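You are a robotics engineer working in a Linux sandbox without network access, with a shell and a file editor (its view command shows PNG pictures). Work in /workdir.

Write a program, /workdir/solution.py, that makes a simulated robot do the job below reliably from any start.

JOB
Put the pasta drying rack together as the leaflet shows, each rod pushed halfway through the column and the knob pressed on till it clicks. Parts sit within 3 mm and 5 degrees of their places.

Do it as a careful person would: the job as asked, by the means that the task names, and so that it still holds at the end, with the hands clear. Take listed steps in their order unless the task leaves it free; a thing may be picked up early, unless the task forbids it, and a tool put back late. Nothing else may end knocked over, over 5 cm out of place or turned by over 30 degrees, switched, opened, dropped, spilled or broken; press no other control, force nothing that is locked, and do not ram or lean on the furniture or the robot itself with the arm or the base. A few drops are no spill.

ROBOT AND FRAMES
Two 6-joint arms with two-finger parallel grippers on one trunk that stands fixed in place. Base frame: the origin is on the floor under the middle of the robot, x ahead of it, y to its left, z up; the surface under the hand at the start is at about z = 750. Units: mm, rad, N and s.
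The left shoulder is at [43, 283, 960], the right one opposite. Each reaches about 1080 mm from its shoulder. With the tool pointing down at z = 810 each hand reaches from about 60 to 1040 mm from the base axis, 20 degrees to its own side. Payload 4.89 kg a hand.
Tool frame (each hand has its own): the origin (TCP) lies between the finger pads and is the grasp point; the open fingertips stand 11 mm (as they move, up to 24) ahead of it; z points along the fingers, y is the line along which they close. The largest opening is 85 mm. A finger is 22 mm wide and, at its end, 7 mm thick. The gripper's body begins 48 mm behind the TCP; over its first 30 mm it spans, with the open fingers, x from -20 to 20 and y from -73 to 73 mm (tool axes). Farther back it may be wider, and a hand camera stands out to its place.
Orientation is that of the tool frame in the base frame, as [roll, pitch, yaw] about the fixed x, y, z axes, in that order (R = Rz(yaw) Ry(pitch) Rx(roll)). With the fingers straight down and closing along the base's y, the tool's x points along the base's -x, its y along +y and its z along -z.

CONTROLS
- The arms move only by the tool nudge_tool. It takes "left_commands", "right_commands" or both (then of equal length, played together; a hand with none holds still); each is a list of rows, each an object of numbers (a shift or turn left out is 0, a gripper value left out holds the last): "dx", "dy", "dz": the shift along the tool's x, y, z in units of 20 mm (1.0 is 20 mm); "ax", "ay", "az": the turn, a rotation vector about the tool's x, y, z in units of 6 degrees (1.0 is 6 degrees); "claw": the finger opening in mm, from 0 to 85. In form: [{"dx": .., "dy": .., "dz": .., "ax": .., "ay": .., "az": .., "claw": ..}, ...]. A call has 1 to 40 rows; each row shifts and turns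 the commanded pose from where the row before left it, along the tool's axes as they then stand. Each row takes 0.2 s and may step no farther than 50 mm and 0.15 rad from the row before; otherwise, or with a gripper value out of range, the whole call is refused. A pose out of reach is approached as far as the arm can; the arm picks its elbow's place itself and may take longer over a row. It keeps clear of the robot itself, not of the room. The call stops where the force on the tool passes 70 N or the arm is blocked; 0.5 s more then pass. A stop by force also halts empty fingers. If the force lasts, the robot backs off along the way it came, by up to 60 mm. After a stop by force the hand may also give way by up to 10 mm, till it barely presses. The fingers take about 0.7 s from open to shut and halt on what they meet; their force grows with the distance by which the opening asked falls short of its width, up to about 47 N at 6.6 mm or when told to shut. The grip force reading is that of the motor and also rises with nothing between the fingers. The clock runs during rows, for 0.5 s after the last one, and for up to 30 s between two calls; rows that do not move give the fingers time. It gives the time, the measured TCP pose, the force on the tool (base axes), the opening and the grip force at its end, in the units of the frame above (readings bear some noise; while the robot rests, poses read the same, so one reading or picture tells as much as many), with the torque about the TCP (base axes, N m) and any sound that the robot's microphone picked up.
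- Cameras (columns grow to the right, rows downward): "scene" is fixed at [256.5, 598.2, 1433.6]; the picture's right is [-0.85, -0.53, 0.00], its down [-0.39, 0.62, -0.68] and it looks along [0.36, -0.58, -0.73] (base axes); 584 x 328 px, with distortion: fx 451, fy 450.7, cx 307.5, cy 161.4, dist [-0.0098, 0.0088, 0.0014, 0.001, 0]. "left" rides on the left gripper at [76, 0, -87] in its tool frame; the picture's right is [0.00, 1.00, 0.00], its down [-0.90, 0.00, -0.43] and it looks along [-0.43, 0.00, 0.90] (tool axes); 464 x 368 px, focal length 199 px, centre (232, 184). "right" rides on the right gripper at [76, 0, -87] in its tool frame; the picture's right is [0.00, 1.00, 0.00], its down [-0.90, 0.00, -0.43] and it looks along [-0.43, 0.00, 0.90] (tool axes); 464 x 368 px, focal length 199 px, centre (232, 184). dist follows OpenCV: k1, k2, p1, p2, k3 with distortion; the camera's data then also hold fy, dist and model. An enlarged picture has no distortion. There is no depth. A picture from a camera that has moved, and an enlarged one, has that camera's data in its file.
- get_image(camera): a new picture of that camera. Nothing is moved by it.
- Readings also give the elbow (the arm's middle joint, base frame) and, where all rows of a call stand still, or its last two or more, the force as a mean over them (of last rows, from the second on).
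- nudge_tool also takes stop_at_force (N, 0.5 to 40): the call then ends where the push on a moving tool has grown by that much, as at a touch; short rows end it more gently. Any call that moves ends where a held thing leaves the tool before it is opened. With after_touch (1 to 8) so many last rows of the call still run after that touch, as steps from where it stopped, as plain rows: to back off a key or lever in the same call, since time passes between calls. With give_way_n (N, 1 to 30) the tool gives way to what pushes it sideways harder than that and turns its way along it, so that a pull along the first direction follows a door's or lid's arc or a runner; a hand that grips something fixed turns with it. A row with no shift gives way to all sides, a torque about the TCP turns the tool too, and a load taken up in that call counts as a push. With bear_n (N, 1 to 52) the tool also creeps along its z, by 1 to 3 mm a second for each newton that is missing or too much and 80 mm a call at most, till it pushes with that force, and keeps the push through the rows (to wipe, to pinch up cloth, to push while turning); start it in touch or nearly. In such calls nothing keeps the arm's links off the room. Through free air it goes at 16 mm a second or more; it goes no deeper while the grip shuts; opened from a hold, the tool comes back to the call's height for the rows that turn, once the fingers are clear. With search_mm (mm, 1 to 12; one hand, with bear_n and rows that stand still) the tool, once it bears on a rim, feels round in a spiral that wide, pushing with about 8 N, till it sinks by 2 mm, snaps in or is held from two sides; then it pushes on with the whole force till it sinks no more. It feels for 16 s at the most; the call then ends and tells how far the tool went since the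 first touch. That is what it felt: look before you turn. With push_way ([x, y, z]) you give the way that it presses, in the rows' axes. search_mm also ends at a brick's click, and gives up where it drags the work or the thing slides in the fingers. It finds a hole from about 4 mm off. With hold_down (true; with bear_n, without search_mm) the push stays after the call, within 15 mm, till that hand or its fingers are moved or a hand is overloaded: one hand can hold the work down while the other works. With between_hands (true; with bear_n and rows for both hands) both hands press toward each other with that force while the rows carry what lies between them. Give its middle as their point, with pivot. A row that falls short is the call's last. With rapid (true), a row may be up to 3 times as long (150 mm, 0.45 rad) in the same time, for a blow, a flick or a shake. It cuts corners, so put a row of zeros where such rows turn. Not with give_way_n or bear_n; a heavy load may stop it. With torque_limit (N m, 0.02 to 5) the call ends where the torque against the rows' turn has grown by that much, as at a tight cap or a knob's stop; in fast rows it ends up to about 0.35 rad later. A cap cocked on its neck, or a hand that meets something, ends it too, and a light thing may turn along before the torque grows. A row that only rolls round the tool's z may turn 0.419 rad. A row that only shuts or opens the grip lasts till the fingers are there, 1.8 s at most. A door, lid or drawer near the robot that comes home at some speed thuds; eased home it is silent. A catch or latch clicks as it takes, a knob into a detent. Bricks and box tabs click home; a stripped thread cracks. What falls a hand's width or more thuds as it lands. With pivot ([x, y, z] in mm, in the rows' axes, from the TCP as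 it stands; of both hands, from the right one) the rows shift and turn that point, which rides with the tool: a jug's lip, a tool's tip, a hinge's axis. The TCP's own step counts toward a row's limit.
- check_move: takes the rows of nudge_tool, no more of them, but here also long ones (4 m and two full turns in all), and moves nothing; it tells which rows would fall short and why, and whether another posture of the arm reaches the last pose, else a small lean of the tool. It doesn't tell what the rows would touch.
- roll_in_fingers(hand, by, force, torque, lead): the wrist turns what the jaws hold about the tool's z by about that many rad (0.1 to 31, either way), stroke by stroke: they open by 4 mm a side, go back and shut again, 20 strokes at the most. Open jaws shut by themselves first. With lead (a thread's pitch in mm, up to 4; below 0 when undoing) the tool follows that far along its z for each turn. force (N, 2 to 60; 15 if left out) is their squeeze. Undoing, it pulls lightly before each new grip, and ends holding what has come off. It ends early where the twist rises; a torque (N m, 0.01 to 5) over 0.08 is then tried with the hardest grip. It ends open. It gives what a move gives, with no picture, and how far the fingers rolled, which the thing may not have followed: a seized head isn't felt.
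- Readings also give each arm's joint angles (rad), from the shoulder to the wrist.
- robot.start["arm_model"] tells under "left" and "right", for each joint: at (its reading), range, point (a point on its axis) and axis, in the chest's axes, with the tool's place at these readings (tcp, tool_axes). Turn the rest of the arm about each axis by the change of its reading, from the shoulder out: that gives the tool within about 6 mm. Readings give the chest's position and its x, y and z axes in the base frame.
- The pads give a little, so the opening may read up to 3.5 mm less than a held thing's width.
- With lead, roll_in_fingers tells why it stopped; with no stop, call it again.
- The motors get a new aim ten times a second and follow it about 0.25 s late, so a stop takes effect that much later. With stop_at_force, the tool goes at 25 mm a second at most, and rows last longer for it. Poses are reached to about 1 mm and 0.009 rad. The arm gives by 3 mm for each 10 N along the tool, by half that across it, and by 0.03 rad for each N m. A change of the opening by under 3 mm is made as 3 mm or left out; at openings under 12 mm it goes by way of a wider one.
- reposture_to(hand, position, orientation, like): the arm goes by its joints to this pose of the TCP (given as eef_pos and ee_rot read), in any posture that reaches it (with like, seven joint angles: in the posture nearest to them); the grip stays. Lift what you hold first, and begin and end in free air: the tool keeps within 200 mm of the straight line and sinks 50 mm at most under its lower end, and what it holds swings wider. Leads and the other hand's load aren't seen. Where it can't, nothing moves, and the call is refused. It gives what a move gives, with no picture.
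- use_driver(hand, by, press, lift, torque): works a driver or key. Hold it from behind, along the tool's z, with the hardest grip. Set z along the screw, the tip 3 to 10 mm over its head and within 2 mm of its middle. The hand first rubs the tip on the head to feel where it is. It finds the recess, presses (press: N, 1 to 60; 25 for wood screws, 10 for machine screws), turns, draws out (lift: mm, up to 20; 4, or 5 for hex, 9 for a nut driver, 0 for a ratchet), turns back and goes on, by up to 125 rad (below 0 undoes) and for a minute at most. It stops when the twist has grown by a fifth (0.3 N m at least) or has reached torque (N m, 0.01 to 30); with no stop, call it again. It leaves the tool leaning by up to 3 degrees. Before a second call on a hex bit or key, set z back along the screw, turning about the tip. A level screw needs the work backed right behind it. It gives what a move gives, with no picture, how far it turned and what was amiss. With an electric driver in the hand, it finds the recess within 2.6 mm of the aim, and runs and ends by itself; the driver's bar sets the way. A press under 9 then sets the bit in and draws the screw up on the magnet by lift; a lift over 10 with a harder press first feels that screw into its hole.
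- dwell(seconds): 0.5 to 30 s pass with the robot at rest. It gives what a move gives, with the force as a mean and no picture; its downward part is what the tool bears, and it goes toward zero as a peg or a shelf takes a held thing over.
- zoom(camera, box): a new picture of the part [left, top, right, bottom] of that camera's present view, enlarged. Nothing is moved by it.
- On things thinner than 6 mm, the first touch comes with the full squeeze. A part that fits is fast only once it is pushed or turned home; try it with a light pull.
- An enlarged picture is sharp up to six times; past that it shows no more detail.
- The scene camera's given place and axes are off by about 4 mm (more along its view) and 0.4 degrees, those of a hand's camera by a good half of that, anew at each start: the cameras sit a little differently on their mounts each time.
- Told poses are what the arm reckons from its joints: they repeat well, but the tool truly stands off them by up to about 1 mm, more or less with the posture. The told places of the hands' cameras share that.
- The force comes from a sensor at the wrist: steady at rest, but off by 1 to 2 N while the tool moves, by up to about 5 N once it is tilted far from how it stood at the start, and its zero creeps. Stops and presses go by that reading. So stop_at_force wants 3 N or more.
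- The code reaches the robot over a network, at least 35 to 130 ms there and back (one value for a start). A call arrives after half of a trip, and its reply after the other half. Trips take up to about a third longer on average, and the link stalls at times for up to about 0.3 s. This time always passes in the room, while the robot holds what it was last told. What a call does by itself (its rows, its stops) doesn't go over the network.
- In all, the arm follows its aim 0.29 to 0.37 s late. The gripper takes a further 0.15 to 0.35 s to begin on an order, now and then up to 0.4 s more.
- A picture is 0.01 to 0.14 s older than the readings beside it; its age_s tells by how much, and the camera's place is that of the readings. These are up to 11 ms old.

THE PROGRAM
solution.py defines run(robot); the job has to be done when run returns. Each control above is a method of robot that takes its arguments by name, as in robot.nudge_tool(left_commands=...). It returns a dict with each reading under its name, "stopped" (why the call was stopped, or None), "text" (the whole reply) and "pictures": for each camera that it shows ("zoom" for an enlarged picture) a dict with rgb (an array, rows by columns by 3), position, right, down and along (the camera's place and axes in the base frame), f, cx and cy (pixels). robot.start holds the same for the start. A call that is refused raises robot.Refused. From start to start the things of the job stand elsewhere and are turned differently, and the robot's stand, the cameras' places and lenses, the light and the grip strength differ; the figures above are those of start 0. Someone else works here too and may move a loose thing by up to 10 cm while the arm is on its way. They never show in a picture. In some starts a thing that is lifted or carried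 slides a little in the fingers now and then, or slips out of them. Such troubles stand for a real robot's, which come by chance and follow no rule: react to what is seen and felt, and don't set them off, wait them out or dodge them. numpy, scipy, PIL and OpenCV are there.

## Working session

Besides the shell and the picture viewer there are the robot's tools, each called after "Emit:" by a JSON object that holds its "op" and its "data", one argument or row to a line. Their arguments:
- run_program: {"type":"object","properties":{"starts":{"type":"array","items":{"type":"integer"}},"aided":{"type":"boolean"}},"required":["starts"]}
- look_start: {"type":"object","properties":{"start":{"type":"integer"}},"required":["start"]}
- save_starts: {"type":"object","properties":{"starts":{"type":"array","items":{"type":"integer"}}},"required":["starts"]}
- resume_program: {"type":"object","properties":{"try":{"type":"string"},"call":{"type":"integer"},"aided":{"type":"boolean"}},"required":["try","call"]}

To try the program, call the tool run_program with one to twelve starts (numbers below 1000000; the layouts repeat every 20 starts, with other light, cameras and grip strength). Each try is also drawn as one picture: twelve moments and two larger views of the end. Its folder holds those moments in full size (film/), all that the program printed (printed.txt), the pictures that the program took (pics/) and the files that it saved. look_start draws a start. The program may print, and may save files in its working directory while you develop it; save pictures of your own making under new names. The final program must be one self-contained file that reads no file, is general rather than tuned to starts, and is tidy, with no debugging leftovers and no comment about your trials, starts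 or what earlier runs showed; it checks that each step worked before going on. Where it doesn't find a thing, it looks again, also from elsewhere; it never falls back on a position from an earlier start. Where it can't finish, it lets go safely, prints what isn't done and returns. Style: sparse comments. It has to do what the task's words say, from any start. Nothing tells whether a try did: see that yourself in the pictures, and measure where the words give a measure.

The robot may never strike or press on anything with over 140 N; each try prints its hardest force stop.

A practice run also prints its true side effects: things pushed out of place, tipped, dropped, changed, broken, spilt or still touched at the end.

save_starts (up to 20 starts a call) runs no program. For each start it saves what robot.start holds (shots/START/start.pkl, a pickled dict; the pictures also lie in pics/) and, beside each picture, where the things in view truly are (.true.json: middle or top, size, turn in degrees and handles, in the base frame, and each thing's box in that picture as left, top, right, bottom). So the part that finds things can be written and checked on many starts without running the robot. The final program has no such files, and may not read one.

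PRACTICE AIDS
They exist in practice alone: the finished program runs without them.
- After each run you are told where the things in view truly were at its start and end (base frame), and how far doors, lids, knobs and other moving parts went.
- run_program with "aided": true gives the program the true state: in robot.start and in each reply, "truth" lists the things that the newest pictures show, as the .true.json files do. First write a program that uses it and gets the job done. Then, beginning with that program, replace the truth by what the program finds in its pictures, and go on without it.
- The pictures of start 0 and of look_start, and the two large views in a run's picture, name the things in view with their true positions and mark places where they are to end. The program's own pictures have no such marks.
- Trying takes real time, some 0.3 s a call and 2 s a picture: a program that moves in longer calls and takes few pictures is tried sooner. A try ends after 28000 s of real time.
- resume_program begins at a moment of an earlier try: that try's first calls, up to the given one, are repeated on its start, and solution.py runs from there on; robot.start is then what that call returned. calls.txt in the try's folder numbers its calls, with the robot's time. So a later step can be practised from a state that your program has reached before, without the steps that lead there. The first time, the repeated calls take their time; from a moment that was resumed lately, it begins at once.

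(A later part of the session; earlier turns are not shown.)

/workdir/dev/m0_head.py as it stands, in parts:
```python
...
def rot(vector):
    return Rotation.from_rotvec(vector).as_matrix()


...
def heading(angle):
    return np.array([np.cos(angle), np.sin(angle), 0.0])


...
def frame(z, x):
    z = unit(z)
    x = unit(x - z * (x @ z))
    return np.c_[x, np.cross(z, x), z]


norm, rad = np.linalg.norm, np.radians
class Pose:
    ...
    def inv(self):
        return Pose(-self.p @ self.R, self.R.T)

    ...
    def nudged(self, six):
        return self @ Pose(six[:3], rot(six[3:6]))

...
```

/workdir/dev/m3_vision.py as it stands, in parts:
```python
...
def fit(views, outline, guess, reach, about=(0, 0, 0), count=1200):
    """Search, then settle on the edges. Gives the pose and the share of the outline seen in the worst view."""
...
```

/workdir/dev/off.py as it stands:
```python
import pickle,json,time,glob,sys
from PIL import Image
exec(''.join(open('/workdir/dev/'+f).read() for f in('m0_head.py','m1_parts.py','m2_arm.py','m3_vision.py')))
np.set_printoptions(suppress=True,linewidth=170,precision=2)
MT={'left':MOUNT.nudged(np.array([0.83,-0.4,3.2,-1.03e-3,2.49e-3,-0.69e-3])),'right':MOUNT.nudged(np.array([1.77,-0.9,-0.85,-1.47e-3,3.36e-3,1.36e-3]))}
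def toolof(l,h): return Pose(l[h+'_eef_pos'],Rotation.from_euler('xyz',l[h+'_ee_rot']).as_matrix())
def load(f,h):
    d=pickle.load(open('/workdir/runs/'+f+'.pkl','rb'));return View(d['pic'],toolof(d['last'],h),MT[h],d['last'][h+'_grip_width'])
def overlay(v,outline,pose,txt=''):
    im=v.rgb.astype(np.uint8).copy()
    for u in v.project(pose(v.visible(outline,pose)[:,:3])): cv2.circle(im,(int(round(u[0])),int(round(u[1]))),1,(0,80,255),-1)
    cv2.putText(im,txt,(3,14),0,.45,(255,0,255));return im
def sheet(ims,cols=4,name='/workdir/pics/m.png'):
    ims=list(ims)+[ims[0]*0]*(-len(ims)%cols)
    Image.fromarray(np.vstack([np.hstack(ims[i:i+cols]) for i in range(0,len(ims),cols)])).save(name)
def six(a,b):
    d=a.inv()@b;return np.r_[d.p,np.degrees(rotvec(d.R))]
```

View /workdir/start0/pics/000_scene.png

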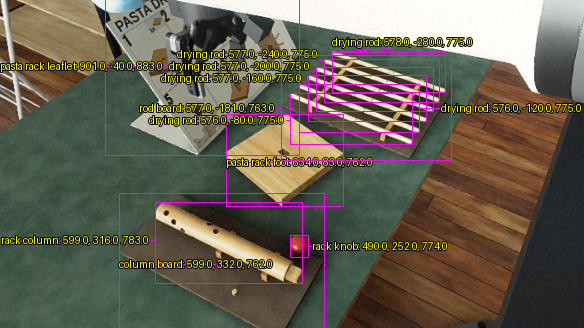

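```bash
cd /workdir; ls runs/*; cat dev/t1.py dev/t2.py dev/t3.py; cat runs/005_start0/printed.txt | cut -c1-260; cat runs/007_start0/printed.txt | cut -c1-300
```

```text
runs/002_start0:
calls.txt
col.pkl
col.png
col2.pkl
col2.png
col3.pkl
col3.png
col4.pkl
col4.png
col_z.pkl
col_z.png
col_z2.pkl
col_z2.png
col_z4.pkl
col_z4.png
film
film.png
foot.pkl
foot.png
foot_z.pkl
foot_z.png
knob_z.pkl
knob_z.png
leaf.pkl
leaf.png
leaf_0.pkl
leaf_0.png
leaf_1.pkl
leaf_1.png
leaf_2.pkl
leaf_2.png
leaf_3.pkl
leaf_3.png
leaf_4.pkl
leaf_4.png
leaf_5.pkl
leaf_5.png
leaf_6.pkl
leaf_6.png
leaf_z.pkl
leaf_z.png
pics
printed.txt
rods.pkl
rods.png
rods_z.pkl
rods_z.png
rods_z2.pkl
rods_z2.png
scene.pkl
scene.png
scene_z.pkl
scene_z.png
solution.py

runs/003_start0:
cal_left_0.pkl
cal_left_0.png
cal_left_1.pkl
cal_left_1.png
cal_left_2.pkl
cal_left_2.png
cal_left_3.pkl
cal_left_3.png
cal_left_4.pkl
cal_left_4.png
cal_right_0.pkl
cal_right_0.png
cal_right_1.pkl
cal_right_1.png
cal_right_2.pkl
cal_right_2.png
cal_right_3.pkl
cal_right_3.png
cal_right_4.pkl
cal_right_4.png
calls.txt
closed.pkl
closed.png
col_0.pkl
col_0.png
col_1.pkl
col_1.png
col_2.pkl
col_2.png
col_3.pkl
col_3.png
col_4.pkl
col_4.png
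col_5.pkl
col_5.png
col_6.pkl
col_6.png
col_7.pkl
col_7.png
col_8.pkl
col_8.png
film
film.png
hand0.pkl
hand0.png
hand0z.pkl
hand0z.png
hand1.pkl
hand1.png
hand1z.pkl
hand1z.png
knob_0.pkl
knob_0.png
knob_1.pkl
knob_1.png
mort_0.pkl
mort_0.png
mort_1.pkl
mort_1.png
mort_3.pkl
mort_3.png
pics
printed.txt
solution.py

runs/005_start0:
c0.pkl
c0.png
c1.pkl
c1.png
c2.pkl
c2.png
c3_10.pkl
c3_10.png
c3_25.pkl
c3_25.png
c3_45.pkl
c3_45.png
c4.pkl
c4.png
c5.pkl
c5.png
calls.txt
film
film.png
pics
printed.txt
r0.pkl
r0.png
r1.pkl
r1.png
r1z.pkl
r1z.png
r2.pkl
r2.png
r2z.pkl
r2z.png
r3z.pkl
r3z.png
s.pkl
s.png
solution.py

runs/006_start0:
calls.txt
film
film.png
l00.pkl
l00.png
l01.pkl
l01.png
l02.pkl
l02.png
l03.pkl
l03.png
l04.pkl
l04.png
l05.pkl
l05.png
l06.pkl
l06.png
l07.pkl
l07.png
l08.pkl
l08.png
l09.pkl
l09.png
l10.pkl
l10.png
l11.pkl
l11.png
l20.pkl
l20.png
pics
printed.txt
r0.pkl
r0.png
r1.pkl
r1.png
r2.pkl
r2.png
solution.py

runs/007_start0:
calls.txt
film
film.png
h0.pkl
h0.png
h1.pkl
h1.png
k0.pkl
k0.png
k1.pkl
k1.png
k1z.pkl
k1z.png
k2.pkl
k2.png
k3.pkl
k3.png
k3z.pkl
k3z.png
k4.pkl
k4.png
k5.pkl
k5.png
k6.pkl
k6.png
l00.pkl
l00.png
l01.pkl
l01.png
l02.pkl
l02.png
l03.pkl
l03.png
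l04.pkl
l04.png
l20.pkl
l20.png
pics
printed.txt
r0.pkl
r0.png
r1.pkl
r1.png
r2.pkl
r2.png
solution.py
top.pkl
top.png

import pickle
from PIL import Image
np.set_printoptions(suppress=True,linewidth=160,precision=2)
class H:
    def __init__(s,robot,name,st):
        s.r=robot;s.n=name;s.arm=Arm(name,robot.start);s.st=st;s.aim=s.pose()
    def pose(s): return Pose(s.st['l'][s.n+'_eef_pos'],Rotation.from_euler('xyz',s.st['l'][s.n+'_ee_rot']).as_matrix())
    def send(s,rows,**kw):
        for i in range(0,len(rows),40):
            l=s.st['l']=s.r.nudge_tool(**{s.n+'_commands':rows[i:i+40]},**kw)
            if l['stopped']: break
        extra=[t for t in l['text'].split('\n') if not t.startswith(('left','right','chest','time'))]
        print(s.n,l['time'],s.pose().p,'err',s.pose().p-s.aim.p,rotvec(s.pose().R@s.aim.R.T)*1e3,'F',l[s.n+'_ft_force'],l[s.n+'_moment'],'w',l[s.n+'_grip_width'],l[s.n+'_gripper_force'],l['stopped'] or '',extra or '')
        if l['stopped'] or 'bear_n' in kw: s.aim=s.pose()
    def line(s,T,step=40,**kw):
        rows=as_rows(s.aim,line(s.aim,T,step));s.aim=T;s.send(rows,**kw)
    def joint(s,T):
        a,b=s.arm.solve(s.aim),s.arm.solve(T)
        n=int(max(abs(a-b).sum()/.14,norm(T.p-s.aim.p)/30))+1
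        rows=as_rows(s.aim,s.arm.poses(np.linspace(a,b,n+1)[1:]));s.aim=T;s.send(rows)
    def claw(s,w): s.send([{'claw':w}]+[{}]*2)
    def shot(s,name,box=None,cam=None):
        r=s.r.get_image(camera=cam or s.n) if box is None else s.r.zoom(camera=s.n,box=[int(b) for b in box])
        pic=list(r['pictures'].values())[0];Image.fromarray(pic['rgb']).save(name+'.png')
        pickle.dump(dict(pic=pic,truth=r.get('truth'),last={k:v for k,v in s.st['l'].items() if k!='pictures'}),open(name+'.pkl','wb'))
        print(name,[(t['name'][-6:],t['centre'],t['yaw'],t['tilt']) for t in r['truth'] if 'board' not in t['name'] and 'leaf' not in t['name'] and not('rod' in t['name'] and t['centre'][2]<780)])
        return r['truth']
def run(robot):
    st={'l':robot.start};L=H(robot,'left',st);R=H(robot,'right',st)
    print(L.arm.solve(L.aim),robot.start['left_joint angles'],R.arm.solve(R.aim),robot.start['right_joint angles'])
    a=heading(rad(4));C=Pose(np.array([599,315.2,782.5])-123.7*a,frame(a,np.cross(Z,a))@rot(Z*rad(-10.8)))
    lean=rad(30);z=-np.cos(lean)*Z-np.sin(lean)*a
    G=Pose(C([0,0,95])-8*z,frame(z,-a))
    L.joint(G+Z*100);L.claw(60);L.line(G,15);L.claw(0);held=L.pose().inv()@C
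    L.line(G+Z*200,20);L.shot('c0')
    F=Pose([634.3,82.6,774],rot(Z*rad(-13.8)))
    T=F@held.inv();print(T.z)
    L.joint(T+Z*90);L.line(T+Z*28,15);L.shot('c1')
    L.line(T+Z*-3,2,stop_at_force=6);L.shot('c2')
    for f in(10,25,45):
        L.send([{}]*6,bear_n=f,push_way=list(-Z@L.pose().R));L.shot(f'c3_{f}')
    L.claw(85);tr=L.shot('c4');L.line(L.aim+L.aim.z*-120);tr=L.shot('c5')
    L.joint(Pose([600,350,1050],DOWN))
    d=heading(rad(.6));z=.5*d-.866*Z
    rod=Pose([576,-80.3,775],frame(d,Z))
    G=Pose(rod([0,0,-60])-12*z,frame(z,-d))
    R.joint(G+Z*80);R.claw(30);R.shot('r0');R.line(G,15);R.claw(0);held=R.pose().inv()@rod
    R.line(G+Z*140,20);R.shot('r1');R.shot('r1z',[193,250,271,312])
    d=heading(rad(-13.8+105));T=Pose(F([0,0,140]),frame(d,Z))@held.inv()
    R.line(R.aim+Y*-100);R.joint(T+d*-200+Z*-14);R.shot('r2');R.shot('r2z',[193,255,271,317]);R.line(T+d*-180);R.shot('r3z',[193,255,271,317]);R.shot('s',cam='scene')
def run(robot):
    st={'l':robot.dwell(seconds=.5)}
    print(list(robot.start.keys()))
    robot.start.setdefault('arm_model',{h:dict(point=[[60,420*s,0]],range=[[-2.96706, 2.96706], [-1.65806, 1.95477], [0.0, 0.0], [0.03491, 2.86234], [-1.15192, 4.76475], [-2.96706, 2.96706], [-3.05433, 3.05433]]) for h,s in(('left',1),('right',-1))})
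    robot.start.setdefault('chest position',[0,0,960])
    L=H(robot,'left',st);R=H(robot,'right',st)
    d=heading(rad(-13.8+105))
    Rm=frame(np.array([.7,-.5,-.5]),-Z);L.joint(Pose([500,190,990],Rm))
    for k,s in enumerate((10,6,4,4,10,10,20,30,30,30,15,13)):
        R.line(R.aim+d*s,3,stop_at_force=6);R.send([{}]*3);L.shot(f'l{k:02}')
    R.shot('r0');R.claw(30);R.shot('r1');R.line(R.aim+Z*40+d*-30);L.shot('l20');R.shot('r2')
def run(robot):
    st={'l':robot.dwell(seconds=.5)}
    robot.start.setdefault('arm_model',{h:dict(point=[[60,420*s,0]],range=[[-2.96706, 2.96706], [-1.65806, 1.95477], [0.0, 0.0], [0.03491, 2.86234], [-1.15192, 4.76475], [-2.96706, 2.96706], [-3.05433, 3.05433]]) for h,s in(('left',1),('right',-1))})
    robot.start.setdefault('chest position',[0,0,960])
    L=H(robot,'left',st);R=H(robot,'right',st)
    d=heading(rad(-13.8+105))
    top=np.array([634.3,82.6,1034]); w=heading(rad(-60)); z=np.sin(rad(35))*w-np.cos(rad(35))*Z
    Rm=frame(z,-w); G=Pose(top-6*Z-Rm@[3,0,fingertip(34)-5],Rm)
    L.joint(G+z*-60);L.claw(60);L.shot('h0');L.line(G,10);L.claw(0);L.shot('h1')
    for k,s in enumerate((25,40,40,40,37)):
        R.line(R.aim+d*s,5,stop_at_force=12);R.send([{}]*3);L.shot(f'l{k:02}')
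    R.shot('r0');R.claw(45);R.shot('r1');R.line(R.aim+Z*40+d*-30);R.shot('r2');L.claw(70);L.line(G+z*-60);L.shot('l20')
    R.joint(Pose([560,-300,1050],DOWN))
    K=np.array([490,251.6,776]);G=Pose(K+Z*10,DOWN)
    L.line(L.aim+Y*100);L.joint(G+Z*250);L.line(G+Z*60);L.claw(55);L.shot('k0');L.line(G,10);L.claw(0);L.line(G+Z*330,25);L.shot('k1');L.shot('k1z',[174,175,290,267])
    T=Pose(top+Z*28,DOWN);L.line(T+Z*50,25);L.shot('k2');L.line(T+Z*15,10);L.shot('k3');L.shot('k3z',[174,160,290,252])
    L.line(T+Z*-3,1.5,stop_at_force=5);L.shot('k4')
    for f in(10,15,15):
        L.line(L.aim+Z*-12,1,stop_at_force=f);L.shot('k5');print(st['l'].keys())
    L.claw(55);L.line(T+Z*50);L.shot('k6')
    Rm=frame(unit([-.2,0,-1]),-X);L.joint(Pose(top+Z*230-Rm@[76,0,-87],Rm));L.claw(85);L.shot('top')
[0.12 0.3  1.47 1.77 1.57 0.12] [0.124, 0.3, 0.0, 1.471, 1.773, 1.571, 0.124] [-0.09  0.18  1.68  1.86  1.57 -0.09] [-0.093, 0.18, 0.0, 1.679, 1.859, 1.567, -0.094]
left 2.2 [575.  313.2 889.4] err [ 0.64 -0.28 -0.03] [-0.54  0.36  2.08] F [-0.9, -1.1, -0.5] [0.14, -0.09, -0.09] w 85.1 0.0  
left 3.9 [575.1 313.3 889.2] err [ 0.74 -0.18 -0.23] [0.41 1.43 1.48] F [-0.6, -1.5, -0.2] [0.17, -0.08, -0.12] w 60.5 0.1  
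left 6.1 [574.6 312.9 788.9] err [ 0.24 -0.58 -0.53] [0.41 1.43 1.48] F [-0.9, -1.5, -0.2] [0.19, -0.11, -0.09] w 60.5 0.0  
left 8.1 [574.6 312.9 789. ] err [ 0.24 -0.58 -0.43] [-0.54  0.36  2.08] F [-1.2, -1.8, 0.0] [0.23, -0.13, -0.13] w 33.2 47.2  
left 10.9 [573.7 313.  989.1] err [-0.66 -0.48 -0.33] [-0.45  1.37  1.98] F [-0.8, -1.2, -2.6] [0.14, 0.0, -0.11] w 33.2 46.9  
c0 [('k foot', [634.0, 83.0, 762.0], -14.0, 0), ('column', [599.0, 315.0, 983.0], -85.0, 90), ('k knob', [490.0, 252.0, 774.0], 173.0, 0)]
[-0.05 -0.86 -0.5 ]
left 17.7 [633.4  88.9 962.8] err [-0.65 -0.22 -0.4 ] [-2.4  -3.75  2.19] F [-1.9, -0.3, -1.5] [0.0, -0.13, 0.22] w 33.2 47.2  
left 19.5 [633.5  89.  901.1] err [-0.55 -0.12 -0.1 ] [-2.4  -3.75  2.19] F [-2.1, -1.0, -1.4] [0.05, -0.15, 0.26] w 33.2 46.4  
c1 [('k foot', [634.0, 83.0, 762.0], -14.0, 0), ('column', [633.0, 83.0, 926.0], 167.0, 0), ('k knob', [490.0, 252.0, 774.0], 173.0, 0)]
left 23.7 [633.8  88.6 873.7] err [-0.25 -0.52  3.5 ] [-2.46 -4.74  1.92] F [-2.1, -0.7, 1.0] [0.05, -0.22, 0.29] w 33.2 47.0 stopped in row 16 (left hand): the force on the tool changed by as much as was asked; the commanded pose now lies on the row's line, a
c2 [('k foot', [634.0, 83.0, 762.0], -14.0, 0), ('column', [633.0, 83.0, 899.0], 167.0, 0), ('k knob', [490.0, 252.0, 774.0], 173.0, 0)]
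left 25.9 [633.7  88.6 873.7] err [-0.1  0.   0. ] [-0.06 -1.    1.73] F [-1.1, 0.1, 8.3] [0.09, -0.12, 0.29] w 33.2 47.1  
c3_10 [('k foot', [634.0, 83.0, 762.0], -14.0, 0), ('column', [633.0, 83.0, 899.0], 167.0, 0), ('k knob', [490.0, 252.0, 774.0], 173.0, 0)]
left 28.1 [633.7  88.7 873.6] err [ 0.   0.1 -0.1] [-4.96  0.77 -0.87] F [-2.1, 0.3, 23.9] [0.28, 0.17, 0.2] w 33.2 46.9  
c3_25 [('k foot', [634.0, 83.0, 762.0], -14.0, 0), ('column', [633.0, 83.0, 899.0], 167.0, 0), ('k knob', [490.0, 252.0, 774.0], 173.0, 0)]
left 30.3 [633.8  88.9 871.5] err [ 0.1  0.2 -2.1] [-14.09  -1.15   1.49] F [-7.1, -0.3, 40.1] [-0.19, 0.21, 0.26] w 33.2 46.9  
c3_45 [('k foot', [634.0, 83.0, 762.0], -14.0, 0), ('column', [633.0, 83.0, 898.0], 167.0, 0), ('k knob', [490.0, 252.0, 774.0], 173.0, 0)]
left 34.0 [634.1  89.2 871.5] err [0.3 0.3 0. ] [-1.94  1.08 -1.75] F [-1.7, -0.9, 0.4] [0.06, -0.11, 0.2] w 84.7 0.1  
c4 [('k foot', [634.0, 83.0, 762.0], -14.0, 0), ('column', [634.0, 83.0, 899.0], 167.0, 0), ('k knob', [490.0, 252.0, 774.0], 173.0, 0)]
left 35.6 [638.8 192.9 915.9] err [  0.2   -1.04 -13.42] [21.35  5.82 -5.36] F [-1.6, -1.2, 0.5] [0.09, -0.11, 0.16] w 84.7 0.1  
c5 [('k foot', [634.0, 83.0, 762.0], -14.0, 0), ('column', [634.0, 83.0, 898.0], 167.0, 0), ('k knob', [490.0, 252.0, 774.0], 173.0, 0)]
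left 41.8 [ 601.9  346.4 1039.6] err [  1.9  -3.6 -10.4] [17.62  6.93 -7.65] F [0.0, -0.4, -0.4] [0.07, -0.01, -0.01] w 84.7 0.0  
right 47.4 [510.4 -81.2 865.5] err [ 0.4  -0.21  0.11] [0.35 0.62 4.32] F [0.8, -0.5, -0.5] [0.1, 0.07, 0.03] w 85.1 0.1  
right 49.5 [510.5 -81.3 865.3] err [ 0.5  -0.31 -0.09] [0.49 1.62 5.42] F [0.9, -0.4, -0.4] [0.08, 0.09, 0.02] w 29.9 0.0  
r0 [('k foot', [634.0, 83.0, 762.0], -14.0, 0), ('column', [634.0, 83.0, 898.0], 167.0, 0), ('k knob', [490.0, 252.0, 774.0], 173.0, 0)]
right 51.8 [509.7 -81.6 785.4] err [-0.3  -0.61  0.01] [0.49 1.62 5.42] F [0.5, -0.3, 0.0] [0.05, 0.08, 0.02] w 29.9 0.1  
right 53.7 [509.7 -81.4 785.5] err [-0.3  -0.41  0.11] [0.49 1.62 3.42] F [0.5, 1.1, 0.2] [0.05, 0.06, -0.02] w 9.7 46.2  
right 55.9 [509.7 -81.6 925.2] err [-0.3  -0.61 -0.19] [0.48 2.62 5.42] F [0.4, -0.3, -0.9] [0.06, 0.02, 0.02] w 9.7 46.8  
r1 [('k foot', [634.0, 83.0, 762.0], -14.0, 0), ('column', [634.0, 83.0, 898.0], 167.0, 0), ('ng rod', [575.0, -81.0, 915.0], 1.0, 11), ('k knob', [490.0, 252.0, 774.0], 173.0, 0)]
r1z [('k foot', [634.0, 83.0, 762.0], -14.0, 0), ('column', [634.0, 83.0, 898.0], 167.0, 0), ('ng rod', [575.0, -81.0, 915.0], 1.0, 11), ('k knob', [490.0, 252.0, 774.0], 173.0, 0)]
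right 57.7 [ 509.6 -181.1  925.5] err [-0.4  -0.11  0.11] [-1.34 -3.4   1.32] F [0.5, 0.4, -0.7] [-0.03, 0.06, -0.05] w 9.7 46.7  
right 64.9 [ 640.1 -184.1  910.9] err [-0.18 -0.46  0.4 ] [ 2.09 -3.57 -0.36] F [1.1, 0.7, -0.9] [-0.06, 0.14, 0.05] w 9.7 46.5  
r2 [('k foot', [634.0, 83.0, 762.0], -14.0, 0), ('column', [634.0, 83.0, 898.0], 167.0, 0), ('ng rod', [639.0, -119.0, 900.0], 91.0, 12), ('k knob', [490.0, 252.0, 774.0], 173.0, 0)]
r2z [('k foot', [634.0, 83.0, 762.0], -14.0, 0), ('column', [634.0, 83.0, 898.0], 167.0, 0), ('ng rod', [639.0, -119.0, 900.0], 91.0, 12), ('k knob', [490.0, 252.0, 774.0], 173.0, 0)]
right 66.3 [ 639.2 -163.9  924.8] err [-0.66 -0.25  0.3 ] [ 2.05 -1.84 -0.36] F [1.5, 0.1, -1.0] [0.05, 0.16, 0.09] w 9.7 47.3  
r3z [('k foot', [634.0, 83.0, 762.0], -14.0, 0), ('column', [634.0, 83.0, 898.0], 167.0, 0), ('ng rod', [638.0, -99.0, 914.0], 91.0, 12), ('k knob', [490.0, 252.0, 774.0], 173.0, 0)]
s [('k foot', [634.0, 83.0, 762.0], -14.0, 0), ('column', [634.0, 83.0, 898.0], 167.0, 0), ('ng rod', [638.0, -99.0, 914.0], 91.0, 12), ('k knob', [490.0, 252.0, 774.0], 173.0, 0)]
left 71.7 [ 613.5  119.2 1093.7] err [0.32 0.02 0.14] [ 2.27 -0.2   2.52] F [-0.8, 0.9, 0.7] [-0.09, -0.06, 0.02] w 84.7 0.0  
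left 73.5 [ 613.5  119.4 1093.8] err [0.32 0.22 0.24] [ 0.54 -1.2   4.52] F [-0.9, 0.7, 0.5] [-0.06, -0.08, 0.04] w 60.1 0.1  
h0 [('k foot', [634.0, 83.0, 762.0], -14.0, 0), ('column', [634.0, 83.0, 898.0], 167.0, 0), ('ng rod', [638.0, -99.0, 914.0], 91.0, 12), ('k knob', [490.0, 252.0, 774.0], 173.0, 0)]
left 75.9 [ 631.4   89.6 1044.2] err [ 1.01  0.22 -0.21] [ 0.54 -1.2   4.52] F [-1.0, 0.6, 1.2] [-0.02, -0.04, 0.06] w 60.1 0.1  
left 77.9 [ 631.3   89.6 1044.3] err [ 0.91  0.22 -0.11] [ 0.54 -1.2   4.52] F [-1.0, 1.2, 1.5] [-0.09, -0.05, 0.04] w 34.1 46.6  
h1 [('k foot', [634.0, 83.0, 762.0], -14.0, 0), ('column', [634.0, 83.0, 899.0], 167.0, 0), ('ng rod', [638.0, -99.0, 914.0], 91.0, 12), ('k knob', [490.0, 252.0, 774.0], 173.0, 0)]
right 79.9 [ 639.4 -139.3  925.1] err [ 0.62 -0.29  0.1 ] [0. 0. 2.] F [1.5, 0.0, -0.5] [0.01, 0.16, 0.09] w 9.7 47.3  
right 81.2 [ 639.3 -139.3  925. ] err [ 0.52 -0.29  0.  ] [-0.04  1.73  1.  ] F [1.3, 0.2, -0.7] [-0.01, 0.14, 0.07] w 9.7 47.1  
l00 [('k foot', [634.0, 83.0, 762.0], -14.0, 0), ('column', [634.0, 83.0, 899.0], 167.0, 0), ('ng rod', [638.0, -75.0, 914.0], 91.0, 12), ('k knob', [490.0, 252.0, 774.0], 173.0, 0)]
right 84.0 [637.9 -99.8 924.3] err [-0.04 -0.79 -0.7 ] [0. 0. 0.] F [1.6, -0.4, -0.9] [0.07, 0.15, 0.04] w 9.7 46.9  
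right 85.4 [637.8 -99.8 924.3] err [-0.14 -0.79 -0.7 ] [-1.04  1.71 -1.  ] F [1.7, -0.1, -1.0] [0.04, 0.15, 0.02] w 9.7 46.9  
l01 [('k foot', [634.0, 83.0, 762.0], -14.0, 0), ('column', [634.0, 83.0, 899.0], 167.0, 0), ('ng rod', [636.0, -35.0, 914.0], 91.0, 12), ('k knob', [490.0, 252.0, 774.0], 173.0, 0)]
right 88.2 [637.5 -59.6 924.4] err [ 0.4  -0.58 -0.6 ] [-1.   -0.03  1.  ] F [1.3, 0.0, -0.9] [0.03, 0.13, 0.07] w 9.7 46.9  
right 89.5 [637.4 -59.6 924.3] err [ 0.3  -0.58 -0.7 ] [-1.04  1.71  1.  ] F [1.4, -0.1, -0.9] [0.05, 0.14, 0.09] w 9.7 46.9  
l02 [('k foot', [634.0, 83.0, 762.0], -14.0, 0), ('column', [634.0, 83.0, 899.0], 167.0, 0), ('ng rod', [636.0, 5.0, 914.0], 91.0, 12), ('k knob', [490.0, 252.0, 774.0], 173.0, 0)]
right 92.4 [636.1 -20.3 923.8] err [-0.16 -1.27 -1.2 ] [-1.04  1.71  1.  ] F [1.2, -0.1, -1.2] [0.07, 0.11, 0.07] w 9.7 47.0  
right 93.7 [636.1 -20.3 923.9] err [-0.16 -1.27 -1.1 ] [-1.04  1.71  1.  ] F [1.4, -0.1, -1.4] [0.08, 0.13, 0.08] w 9.7 46.8  
l03 [('k foot', [634.0, 83.0, 762.0], -14.0, 0), ('column', [634.0, 83.0, 899.0], 167.0, 0), ('ng rod', [635.0, 44.0, 914.0], 91.0, 12), ('k knob', [490.0, 252.0, 774.0], 173.0, 0)]
right 96.4 [635.6  16.5 924.1] err [ 0.11 -1.46 -0.9 ] [-1.04  1.71  1.  ] F [1.5, -0.5, -0.7] [0.1, 0.17, 0.11] w 9.7 47.0  
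right 97.8 [635.6  16.6 924.1] err [ 0.11 -1.36 -0.9 ] [-1.04  1.71  1.  ] F [1.5, -0.2, -1.1] [0.09, 0.16, 0.1] w 9.7 46.9  
l04 [('k foot', [634.0, 83.0, 762.0], -14.0, 0), ('column', [634.0, 83.0, 899.0], 167.0, 0), ('ng rod', [634.0, 81.0, 914.0], 91.0, 13), ('k knob', [490.0, 252.0, 774.0], 173.0, 0)]
r0 [('k foot', [634.0, 83.0, 762.0], -14.0, 0), ('column', [634.0, 83.0, 899.0], 167.0, 0), ('ng rod', [634.0, 81.0, 914.0], 91.0, 13), ('k knob', [490.0, 252.0, 774.0], 173.0, 0)]
right 100.1 [635.6  16.6 924.1] err [ 0.11 -1.36 -0.9 ] [-1.04  1.71  1.  ] F [1.7, -0.2, -1.0] [0.1, 0.19, 0.11] w 45.1 0.0  
r1 [('k foot', [634.0, 83.0, 762.0], -14.0, 0), ('column', [634.0, 83.0, 899.0], 167.0, 0), ('ng rod', [634.0, 81.0, 914.0], 91.0, 15), ('k knob', [490.0, 252.0, 774.0], 173.0, 0)]
right 101.5 [635.8 -14.  964. ] err [-0.32 -1.97 -1.  ] [1.96 1.78 0.  ] F [1.7, 0.2, -1.0] [0.03, 0.21, 0.1] w 45.1 0.1  
r2 [('k foot', [634.0, 83.0, 762.0], -14.0, 0), ('column', [634.0, 83.0, 899.0], 167.0, 0), ('ng rod', [634.0, 81.0, 914.0], 91.0, 15), ('k knob', [490.0, 252.0, 774.0], 173.0, 0)]
left 103.8 [ 631.2   89.6 1044.3] err [ 0.81  0.22 -0.11] [ 0.54 -1.2   4.52] F [-1.0, 1.0, 0.7] [-0.1, -0.07, 0.05] w 70.0 0.0  
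left 105.0 [ 613.7  119.2 1093.7] err [0.52 0.02 0.14] [ 0.54 -1.2   4.52] F [-0.5, 0.6, 0.6] [-0.05, -0.05, -0.01] w 70.0 0.0  
l20 [('k foot', [634.0, 83.0, 762.0], -14.0, 0), ('column', [633.0, 83.0, 898.0], 167.0, 0), ('ng rod', [633.0, 81.0, 913.0], 91.0, 15), ('k knob', [490.0, 252.0, 774.0], 173.0, 0)]
right 110.3 [ 560.7 -301.7 1050. ] err [ 0.7 -1.7  0. ] [-0.59  0.   -1.59] F [0.0, 0.2, -0.3] [-0.03, 0.01, 0.0] w 45.1 0.1  
left 111.7 [ 613.3  219.1 1093.6] err [ 0.12 -0.08  0.04] [-1.2  -2.2   2.52] F [-0.5, 0.6, 0.5] [-0.05, -0.06, 0.0] w 70.0 0.1  
left 115.9 [ 489.8  251.1 1036.6] err [-0.2 -0.5  0.6] [0.4  2.   2.59] F [0.5, 0.3, -0.1] [-0.02, 0.07, 0.0] w 70.0 0.2  
left 117.7 [490.  251.5 845.9] err [ 0.  -0.1 -0.1] [1.59 4.   0.59] F [0.3, 0.4, 0.7] [-0.05, 0.05, 0.0] w 70.0 0.1  
left 119.4 [490.3 251.5 845.8] err [ 0.3 -0.1 -0.2] [0.41 2.   0.59] F [0.2, 0.3, 0.1] [-0.04, 0.04, 0.0] w 54.8 0.0  
k0 [('k foot', [634.0, 83.0, 762.0], -14.0, 0), ('column', [633.0, 83.0, 898.0], 167.0, 0), ('ng rod', [633.0, 81.0, 913.0], 91.0, 15), ('k knob', [490.0, 252.0, 774.0], 173.0, 0)]
left 121.6 [490.6 251.5 786.2] err [ 0.6 -0.1  0.2] [0.41 2.   0.59] F [0.1, 0.2, 0.1] [-0.03, -0.01, 0.0] w 54.8 0.2  
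left 123.6 [490.5 251.4 786.3] err [ 0.5 -0.2  0.3] [0.41 2.   0.59] F [0.0, -0.2, 0.6] [-0.01, 0.0, 0.0] w 31.7 47.0  
left 127.2 [ 489.4  251.1 1116.5] err [-0.6 -0.5  0.5] [0.41 2.   0.59] F [0.2, 0.3, -0.6] [-0.03, 0.02, -0.02] w 31.7 46.7  
k1 [('k foot', [634.0, 83.0, 762.0], -14.0, 0), ('column', [633.0, 83.0, 898.0], 167.0, 0), ('ng rod', [633.0, 81.0, 913.0], 91.0, 15), ('k knob', [489.0, 251.0, 1105.0], 173.0, 0)]
k1z [('k foot', [634.0, 83.0, 762.0], -14.0, 0), ('column', [633.0, 83.0, 898.0], 167.0, 0), ('ng rod', [633.0, 81.0, 913.0], 91.0, 15), ('k knob', [489.0, 251.0, 1105.0], 173.0, 0)]
left 130.2 [ 634.4   81.3 1112.9] err [ 0.1 -1.3  0.9] [0.41 2.   0.59] F [0.2, 0.3, 0.1] [-0.04, 0.04, -0.01] w 31.7 46.9  
k2 [('k foot', [634.0, 83.0, 762.0], -14.0, 0), ('column', [633.0, 83.0, 898.0], 167.0, 0), ('ng rod', [633.0, 81.0, 913.0], 91.0, 15), ('k knob', [634.0, 81.0, 1101.0], 173.0, 0)]
left 131.9 [ 634.9   81.6 1078. ] err [ 0.6 -1.   1. ] [0.41 2.   0.59] F [0.3, 0.3, 0.5] [-0.04, 0.05, 0.01] w 31.7 46.7  
k3 [('k foot', [634.0, 83.0, 762.0], -14.0, 0), ('column', [633.0, 83.0, 898.0], 167.0, 0), ('ng rod', [633.0, 81.0, 913.0], 91.0, 15), ('k knob', [634.0, 82.0, 1066.0], 173.0, 0)]
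k3z [('k foot', [634.0, 83.0, 762.0], -14.0, 0), ('column', [633.0, 83.0, 898.0], 167.0, 0), ('ng rod', [633.0, 81.0, 913.0], 91.0, 15), ('k knob', [634.0, 82.0, 1066.0], 173.0, 0)]
left 135.6 [ 634.7   81.8 1063.6] err [ 0.4 -0.8  4.6] [0.41 2.   0.59] F [0.4, 0.7, 1.5] [-0.06, 0.07, 0.02] w 31.7 46.9 stopped in row 12 (left hand): the force on the tool changed by as much as was asked; the commanded pose now lies on the row's line, as far along as the tool got ["stopped in row
k4 [('k foot', [634.0, 83.0, 762.0], -14.0, 0), ('column', [634.0, 83.0, 899.0], 167.0, 0), ('ng rod', [633.0, 81.0, 913.0], 91.0, 15), ('k knob', [634.0, 82.0, 1052.0], 173.0, 0)]
left 138.0 [ 634.8   81.8 1063.6] err [ 0.1  0.  12. ] [-0.  2. -0.] F [0.2, 0.8, 1.6] [-0.08, 0.04, 0.0] w 31.7 46.6 stopped in row 8 (left hand): the force on the tool changed by as much as was asked; the commanded pose now lies on the row's line, as far along as the tool got ["stopped in row 8 (l
k5 [('k foot', [634.0, 83.0, 762.0], -14.0, 0), ('column', [634.0, 83.0, 899.0], 167.0, 0), ('ng rod', [633.0, 81.0, 913.0], 91.0, 15), ('k knob', [634.0, 82.0, 1052.0], 173.0, 0)]
dict_keys(['stopped', 'text', 'time', 'left_eef_pos', 'left_ee_rot', 'left_ft_force', 'left_moment', 'left_grip_width', 'left_gripper_force', 'left_joint angles', 'left_elbow', 'right_eef_pos', 'right_ee_rot', 'right_ft_force', 'right_moment', 'right_grip_width', 'right_gripper_force', 'right_joint 
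left 140.8 [ 634.8   82.1 1062.7] err [ 0.   0.3 11.1] [ 0. -4.  0.] F [0.0, 0.4, -0.4] [0.02, 0.1, -0.01] w 31.7 46.7 stopped in row 10 (left hand): the force on the tool changed by as much as was asked; the commanded pose now lies on the row's line, as far along as the tool got ['heard: snap', "st
k5 [('k foot', [634.0, 83.0, 762.0], -14.0, 0), ('column', [634.0, 82.0, 899.0], 167.0, 0), ('ng rod', [634.0, 81.0, 913.0], 91.0, 15), ('k knob', [634.0, 82.0, 1051.0], 173.0, 0)]
dict_keys(['stopped', 'text', 'time', 'left_eef_pos', 'left_ee_rot', 'left_ft_force', 'left_moment', 'left_grip_width', 'left_gripper_force', 'left_joint angles', 'left_elbow', 'right_eef_pos', 'right_ee_rot', 'right_ft_force', 'right_moment', 'right_grip_width', 'right_gripper_force', 'right_joint 
left 143.6 [ 634.7   82.2 1062.6] err [-0.1  0.1 11.9] [ 0.19 -4.   -1.  ] F [0.1, 0.5, 0.7] [-0.06, 0.01, 0.0] w 31.7 46.6 stopped in row 10 (left hand): the force on the tool changed by as much as was asked; the commanded pose now lies on the row's line, as far along as the tool got ["stopped in r
k5 [('k foot', [634.0, 83.0, 762.0], -14.0, 0), ('column', [634.0, 82.0, 899.0], 167.0, 0), ('ng rod', [634.0, 81.0, 913.0], 91.0, 15), ('k knob', [634.0, 82.0, 1051.0], 173.0, 0)]
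dict_keys(['stopped', 'text', 'time', 'left_eef_pos', 'left_ee_rot', 'left_ft_force', 'left_moment', 'left_grip_width', 'left_gripper_force', 'left_joint angles', 'left_elbow', 'right_eef_pos', 'right_ee_rot', 'right_ft_force', 'right_moment', 'right_grip_width', 'right_gripper_force', 'right_joint 
left 145.8 [ 634.7   82.2 1062.6] err [0. 0. 0.] [0. 0. 0.] F [0.2, 0.3, -0.1] [-0.05, 0.04, 0.0] w 54.8 0.0  
left 147.1 [ 634.5   82.9 1112.2] err [0.2 0.3 0.2] [0.59 3.   0.59] F [0.1, 0.2, -0.7] [-0.03, 0.01, -0.02] w 54.8 0.1  
k6 [('k foot', [634.0, 83.0, 762.0], -14.0, 0), ('column', [634.0, 82.0, 898.0], 167.0, 0), ('ng rod', [634.0, 81.0, 913.0], 91.0, 15), ('k knob', [634.0, 82.0, 1051.0], 173.0, 0)]
left 150.7 [ 692.1   82.7 1162.7] err [ 0.34  0.1  -1.08] [1.55 3.61 8.28] F [-0.6, -0.3, -0.7] [0.05, -0.05, -0.03] w 54.8 0.0  
left 152.5 [ 692.2   82.5 1162.7] err [ 0.44 -0.1  -1.08] [1.56 4.6  0.09] F [-0.6, -0.5, 0.1] [0.07, -0.09, -0.03] w 85.1 0.2  
top [('k foot', [634.0, 83.0, 762.0], -14.0, 0), ('column', [634.0, 82.0, 898.0], 167.0, 0), ('ng rod', [634.0, 81.0, 913.0], 91.0, 15), ('k knob', [634.0, 82.0, 1051.0], 173.0, 0)]
```

```bash
cd /workdir/dev; cat > o2.py <<'EOF'
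from off import *
rng=np.random.default_rng(1)
ims=[]
def test(name,views,outline,true,reach,about=(0,0,0),n=3,count=1200):
    for k in range(n):
        ch=rng.uniform(-.7,.7,6)*np.r_[reach[:3],rad(reach[3:])]
        g=(true@Pose(about)).nudged(ch)@Pose(about).inv()
        t=time.time();P,q=fit(views,outline,g,reach,about,count)
        print(name,six(true@Pose(about),P@Pose(about)),round(q,2),round(time.time()-t,2))
    for v in views: ims.append(overlay(v,outline,P,name))
F=Pose([634.3,82.6,774],rot(Z*rad(-13.8)))
a=heading(rad(4));C=Pose(np.array([599,315.2,782.5])-123.7*a,frame(a,np.cross(Z,a))@rot(Z*rad(-10.8)))
test('foot',[load('002_start0/foot','left')],foot_outline,F,(20,20,2,0,0,10))
for k in (0,4): test('col%d'%k,[load('003_start0/col_%d'%k,'left')],column_outline,C,(12,4,15,1,4,15),(0,0,130))
test('c0',[load('005_start0/c0','left')],column_outline,C+Z*200,(2,5,10,4,1,15),(0,0,95))
test('c1',[load('005_start0/c1','left')],column_outline,F+Z*28,(2,5,10,4,1,15),(0,0,95))
d=heading(rad(.6));rod=Pose([576,-80.3,915],frame(d,Z))
test('r1',[load('005_start0/r1','right'),load('005_start0/r1z','right')],rod_outline,rod,(5,1,15,.5,5,0),(0,0,-60))
test('r2',[load('005_start0/r2','right'),load('005_start0/r2z','right')],column_outline,F,(4,4,2,2,2,5),(0,0,0))
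test('k0',[load('007_start0/k0','left')],knob_outline,Pose([490,251.6,777]),(10,10,5,0,0,0))
test('k3',[load('007_start0/k3z','left')],knob_outline,Pose([634,82,1069]),(3,3,5,8,8,0))
test('h0',[load('007_start0/h0','left')],column_outline,F,(4,4,2,2,2,5))
test('top',[load('007_start0/top','left')],foot_outline,F,(20,20,2,0,0,10))
sheet(ims)
EOF
python3 o2.py
```

```text
foot [-0.11  0.61  0.51 -0.   -0.    0.02] 1.0 0.06
foot [-0.11  0.61  0.53 -0.   -0.    0.02] 1.0 0.03
foot [-0.11  0.61  0.52 -0.   -0.    0.02] 1.0 0.03
col0 [ 0.33  0.39 -0.48 -0.22  0.07 10.04] 0.88 0.05
col0 [ 0.33  0.27 -0.51 -0.16  0.07  8.77] 0.88 0.02
col0 [ 0.41 -0.06 -0.49 -0.05  0.09  8.25] 0.86 0.02
col4 [ 0.8   0.07 -0.54 -0.07 -0.05  0.28] 0.99 0.09
col4 [ 0.79  0.08 -0.55 -0.05 -0.01  0.27] 0.99 0.04
col4 [ 0.55  0.21 -0.62  0.04  0.16  0.26] 0.99 0.04
c0 [-0.22 -0.47 -0.98  0.97  0.67 -0.85] 0.92 0.05
c0 [-0.22 -0.48 -1.09  0.89  0.69 -4.73] 0.91 0.03
c0 [-0.26 -0.31 -1.06  0.78  0.65 -3.85] 0.95 0.03
c1 [-0.81 -1.51 -0.91  0.64  0.32  7.85] 0.79 0.05
c1 [-0.82 -1.44 -0.82  0.65  0.39 -5.65] 0.82 0.03
c1 [-0.69 -2.5  -2.96 -0.43  0.13 -8.65] 0.84 0.03
r1 [-0.35  0.61 -0.74  0.14  0.01  0.  ] 0.79 0.1
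r1 [-0.49  0.62 -0.65  0.15  0.05 -0.  ] 0.79 0.07
r1 [-0.36  0.61 -0.73  0.14  0.01 -0.  ] 0.78 0.06
r2 [ 1.89 -3.88  1.49 -0.64 -0.62  0.63] 0.82 0.08
r2 [ 1.53 -3.29  1.69 -0.11 -0.41  0.6 ] 0.84 0.05
r2 [ 1.03 -0.2   1.75  0.51 -0.34  0.42] 0.79 0.05
k0 [-1.02  0.05  3.15  0.   -0.   -0.  ] 0.91 0.03
k0 [-1.08  0.04  3.29  0.   -0.    0.  ] 0.89 0.02
k0 [-0.92  0.05  2.96  0.    0.   -0.  ] 0.91 0.02
k3 [ 1.11 -0.37 -1.4  -0.11  0.14  0.  ] 0.6 0.04
k3 [ 0.19 -0.37  0.17 -0.19 -0.4  -0.02] 0.69 0.02
k3 [ 0.17 -0.37  0.2  -0.19 -0.42 -0.02] 0.7 0.02
h0 [-0.29 -0.03  0.02 -0.06 -0.08  2.78] 0.89 0.09
h0 [-0.57  0.24  0.29 -0.04 -0.08  0.48] 0.9 0.06
h0 [-0.17 -0.15 -0.96  0.17  0.11 -0.51] 0.9 0.06
top [-0.78  0.27  2.13 -0.    0.    0.18] 0.98 0.04
top [-0.74  0.3   3.05 -0.    0.    0.19] 0.98 0.03
top [-0.79  0.27  1.83 -0.    0.    0.19] 0.98 0.03
```

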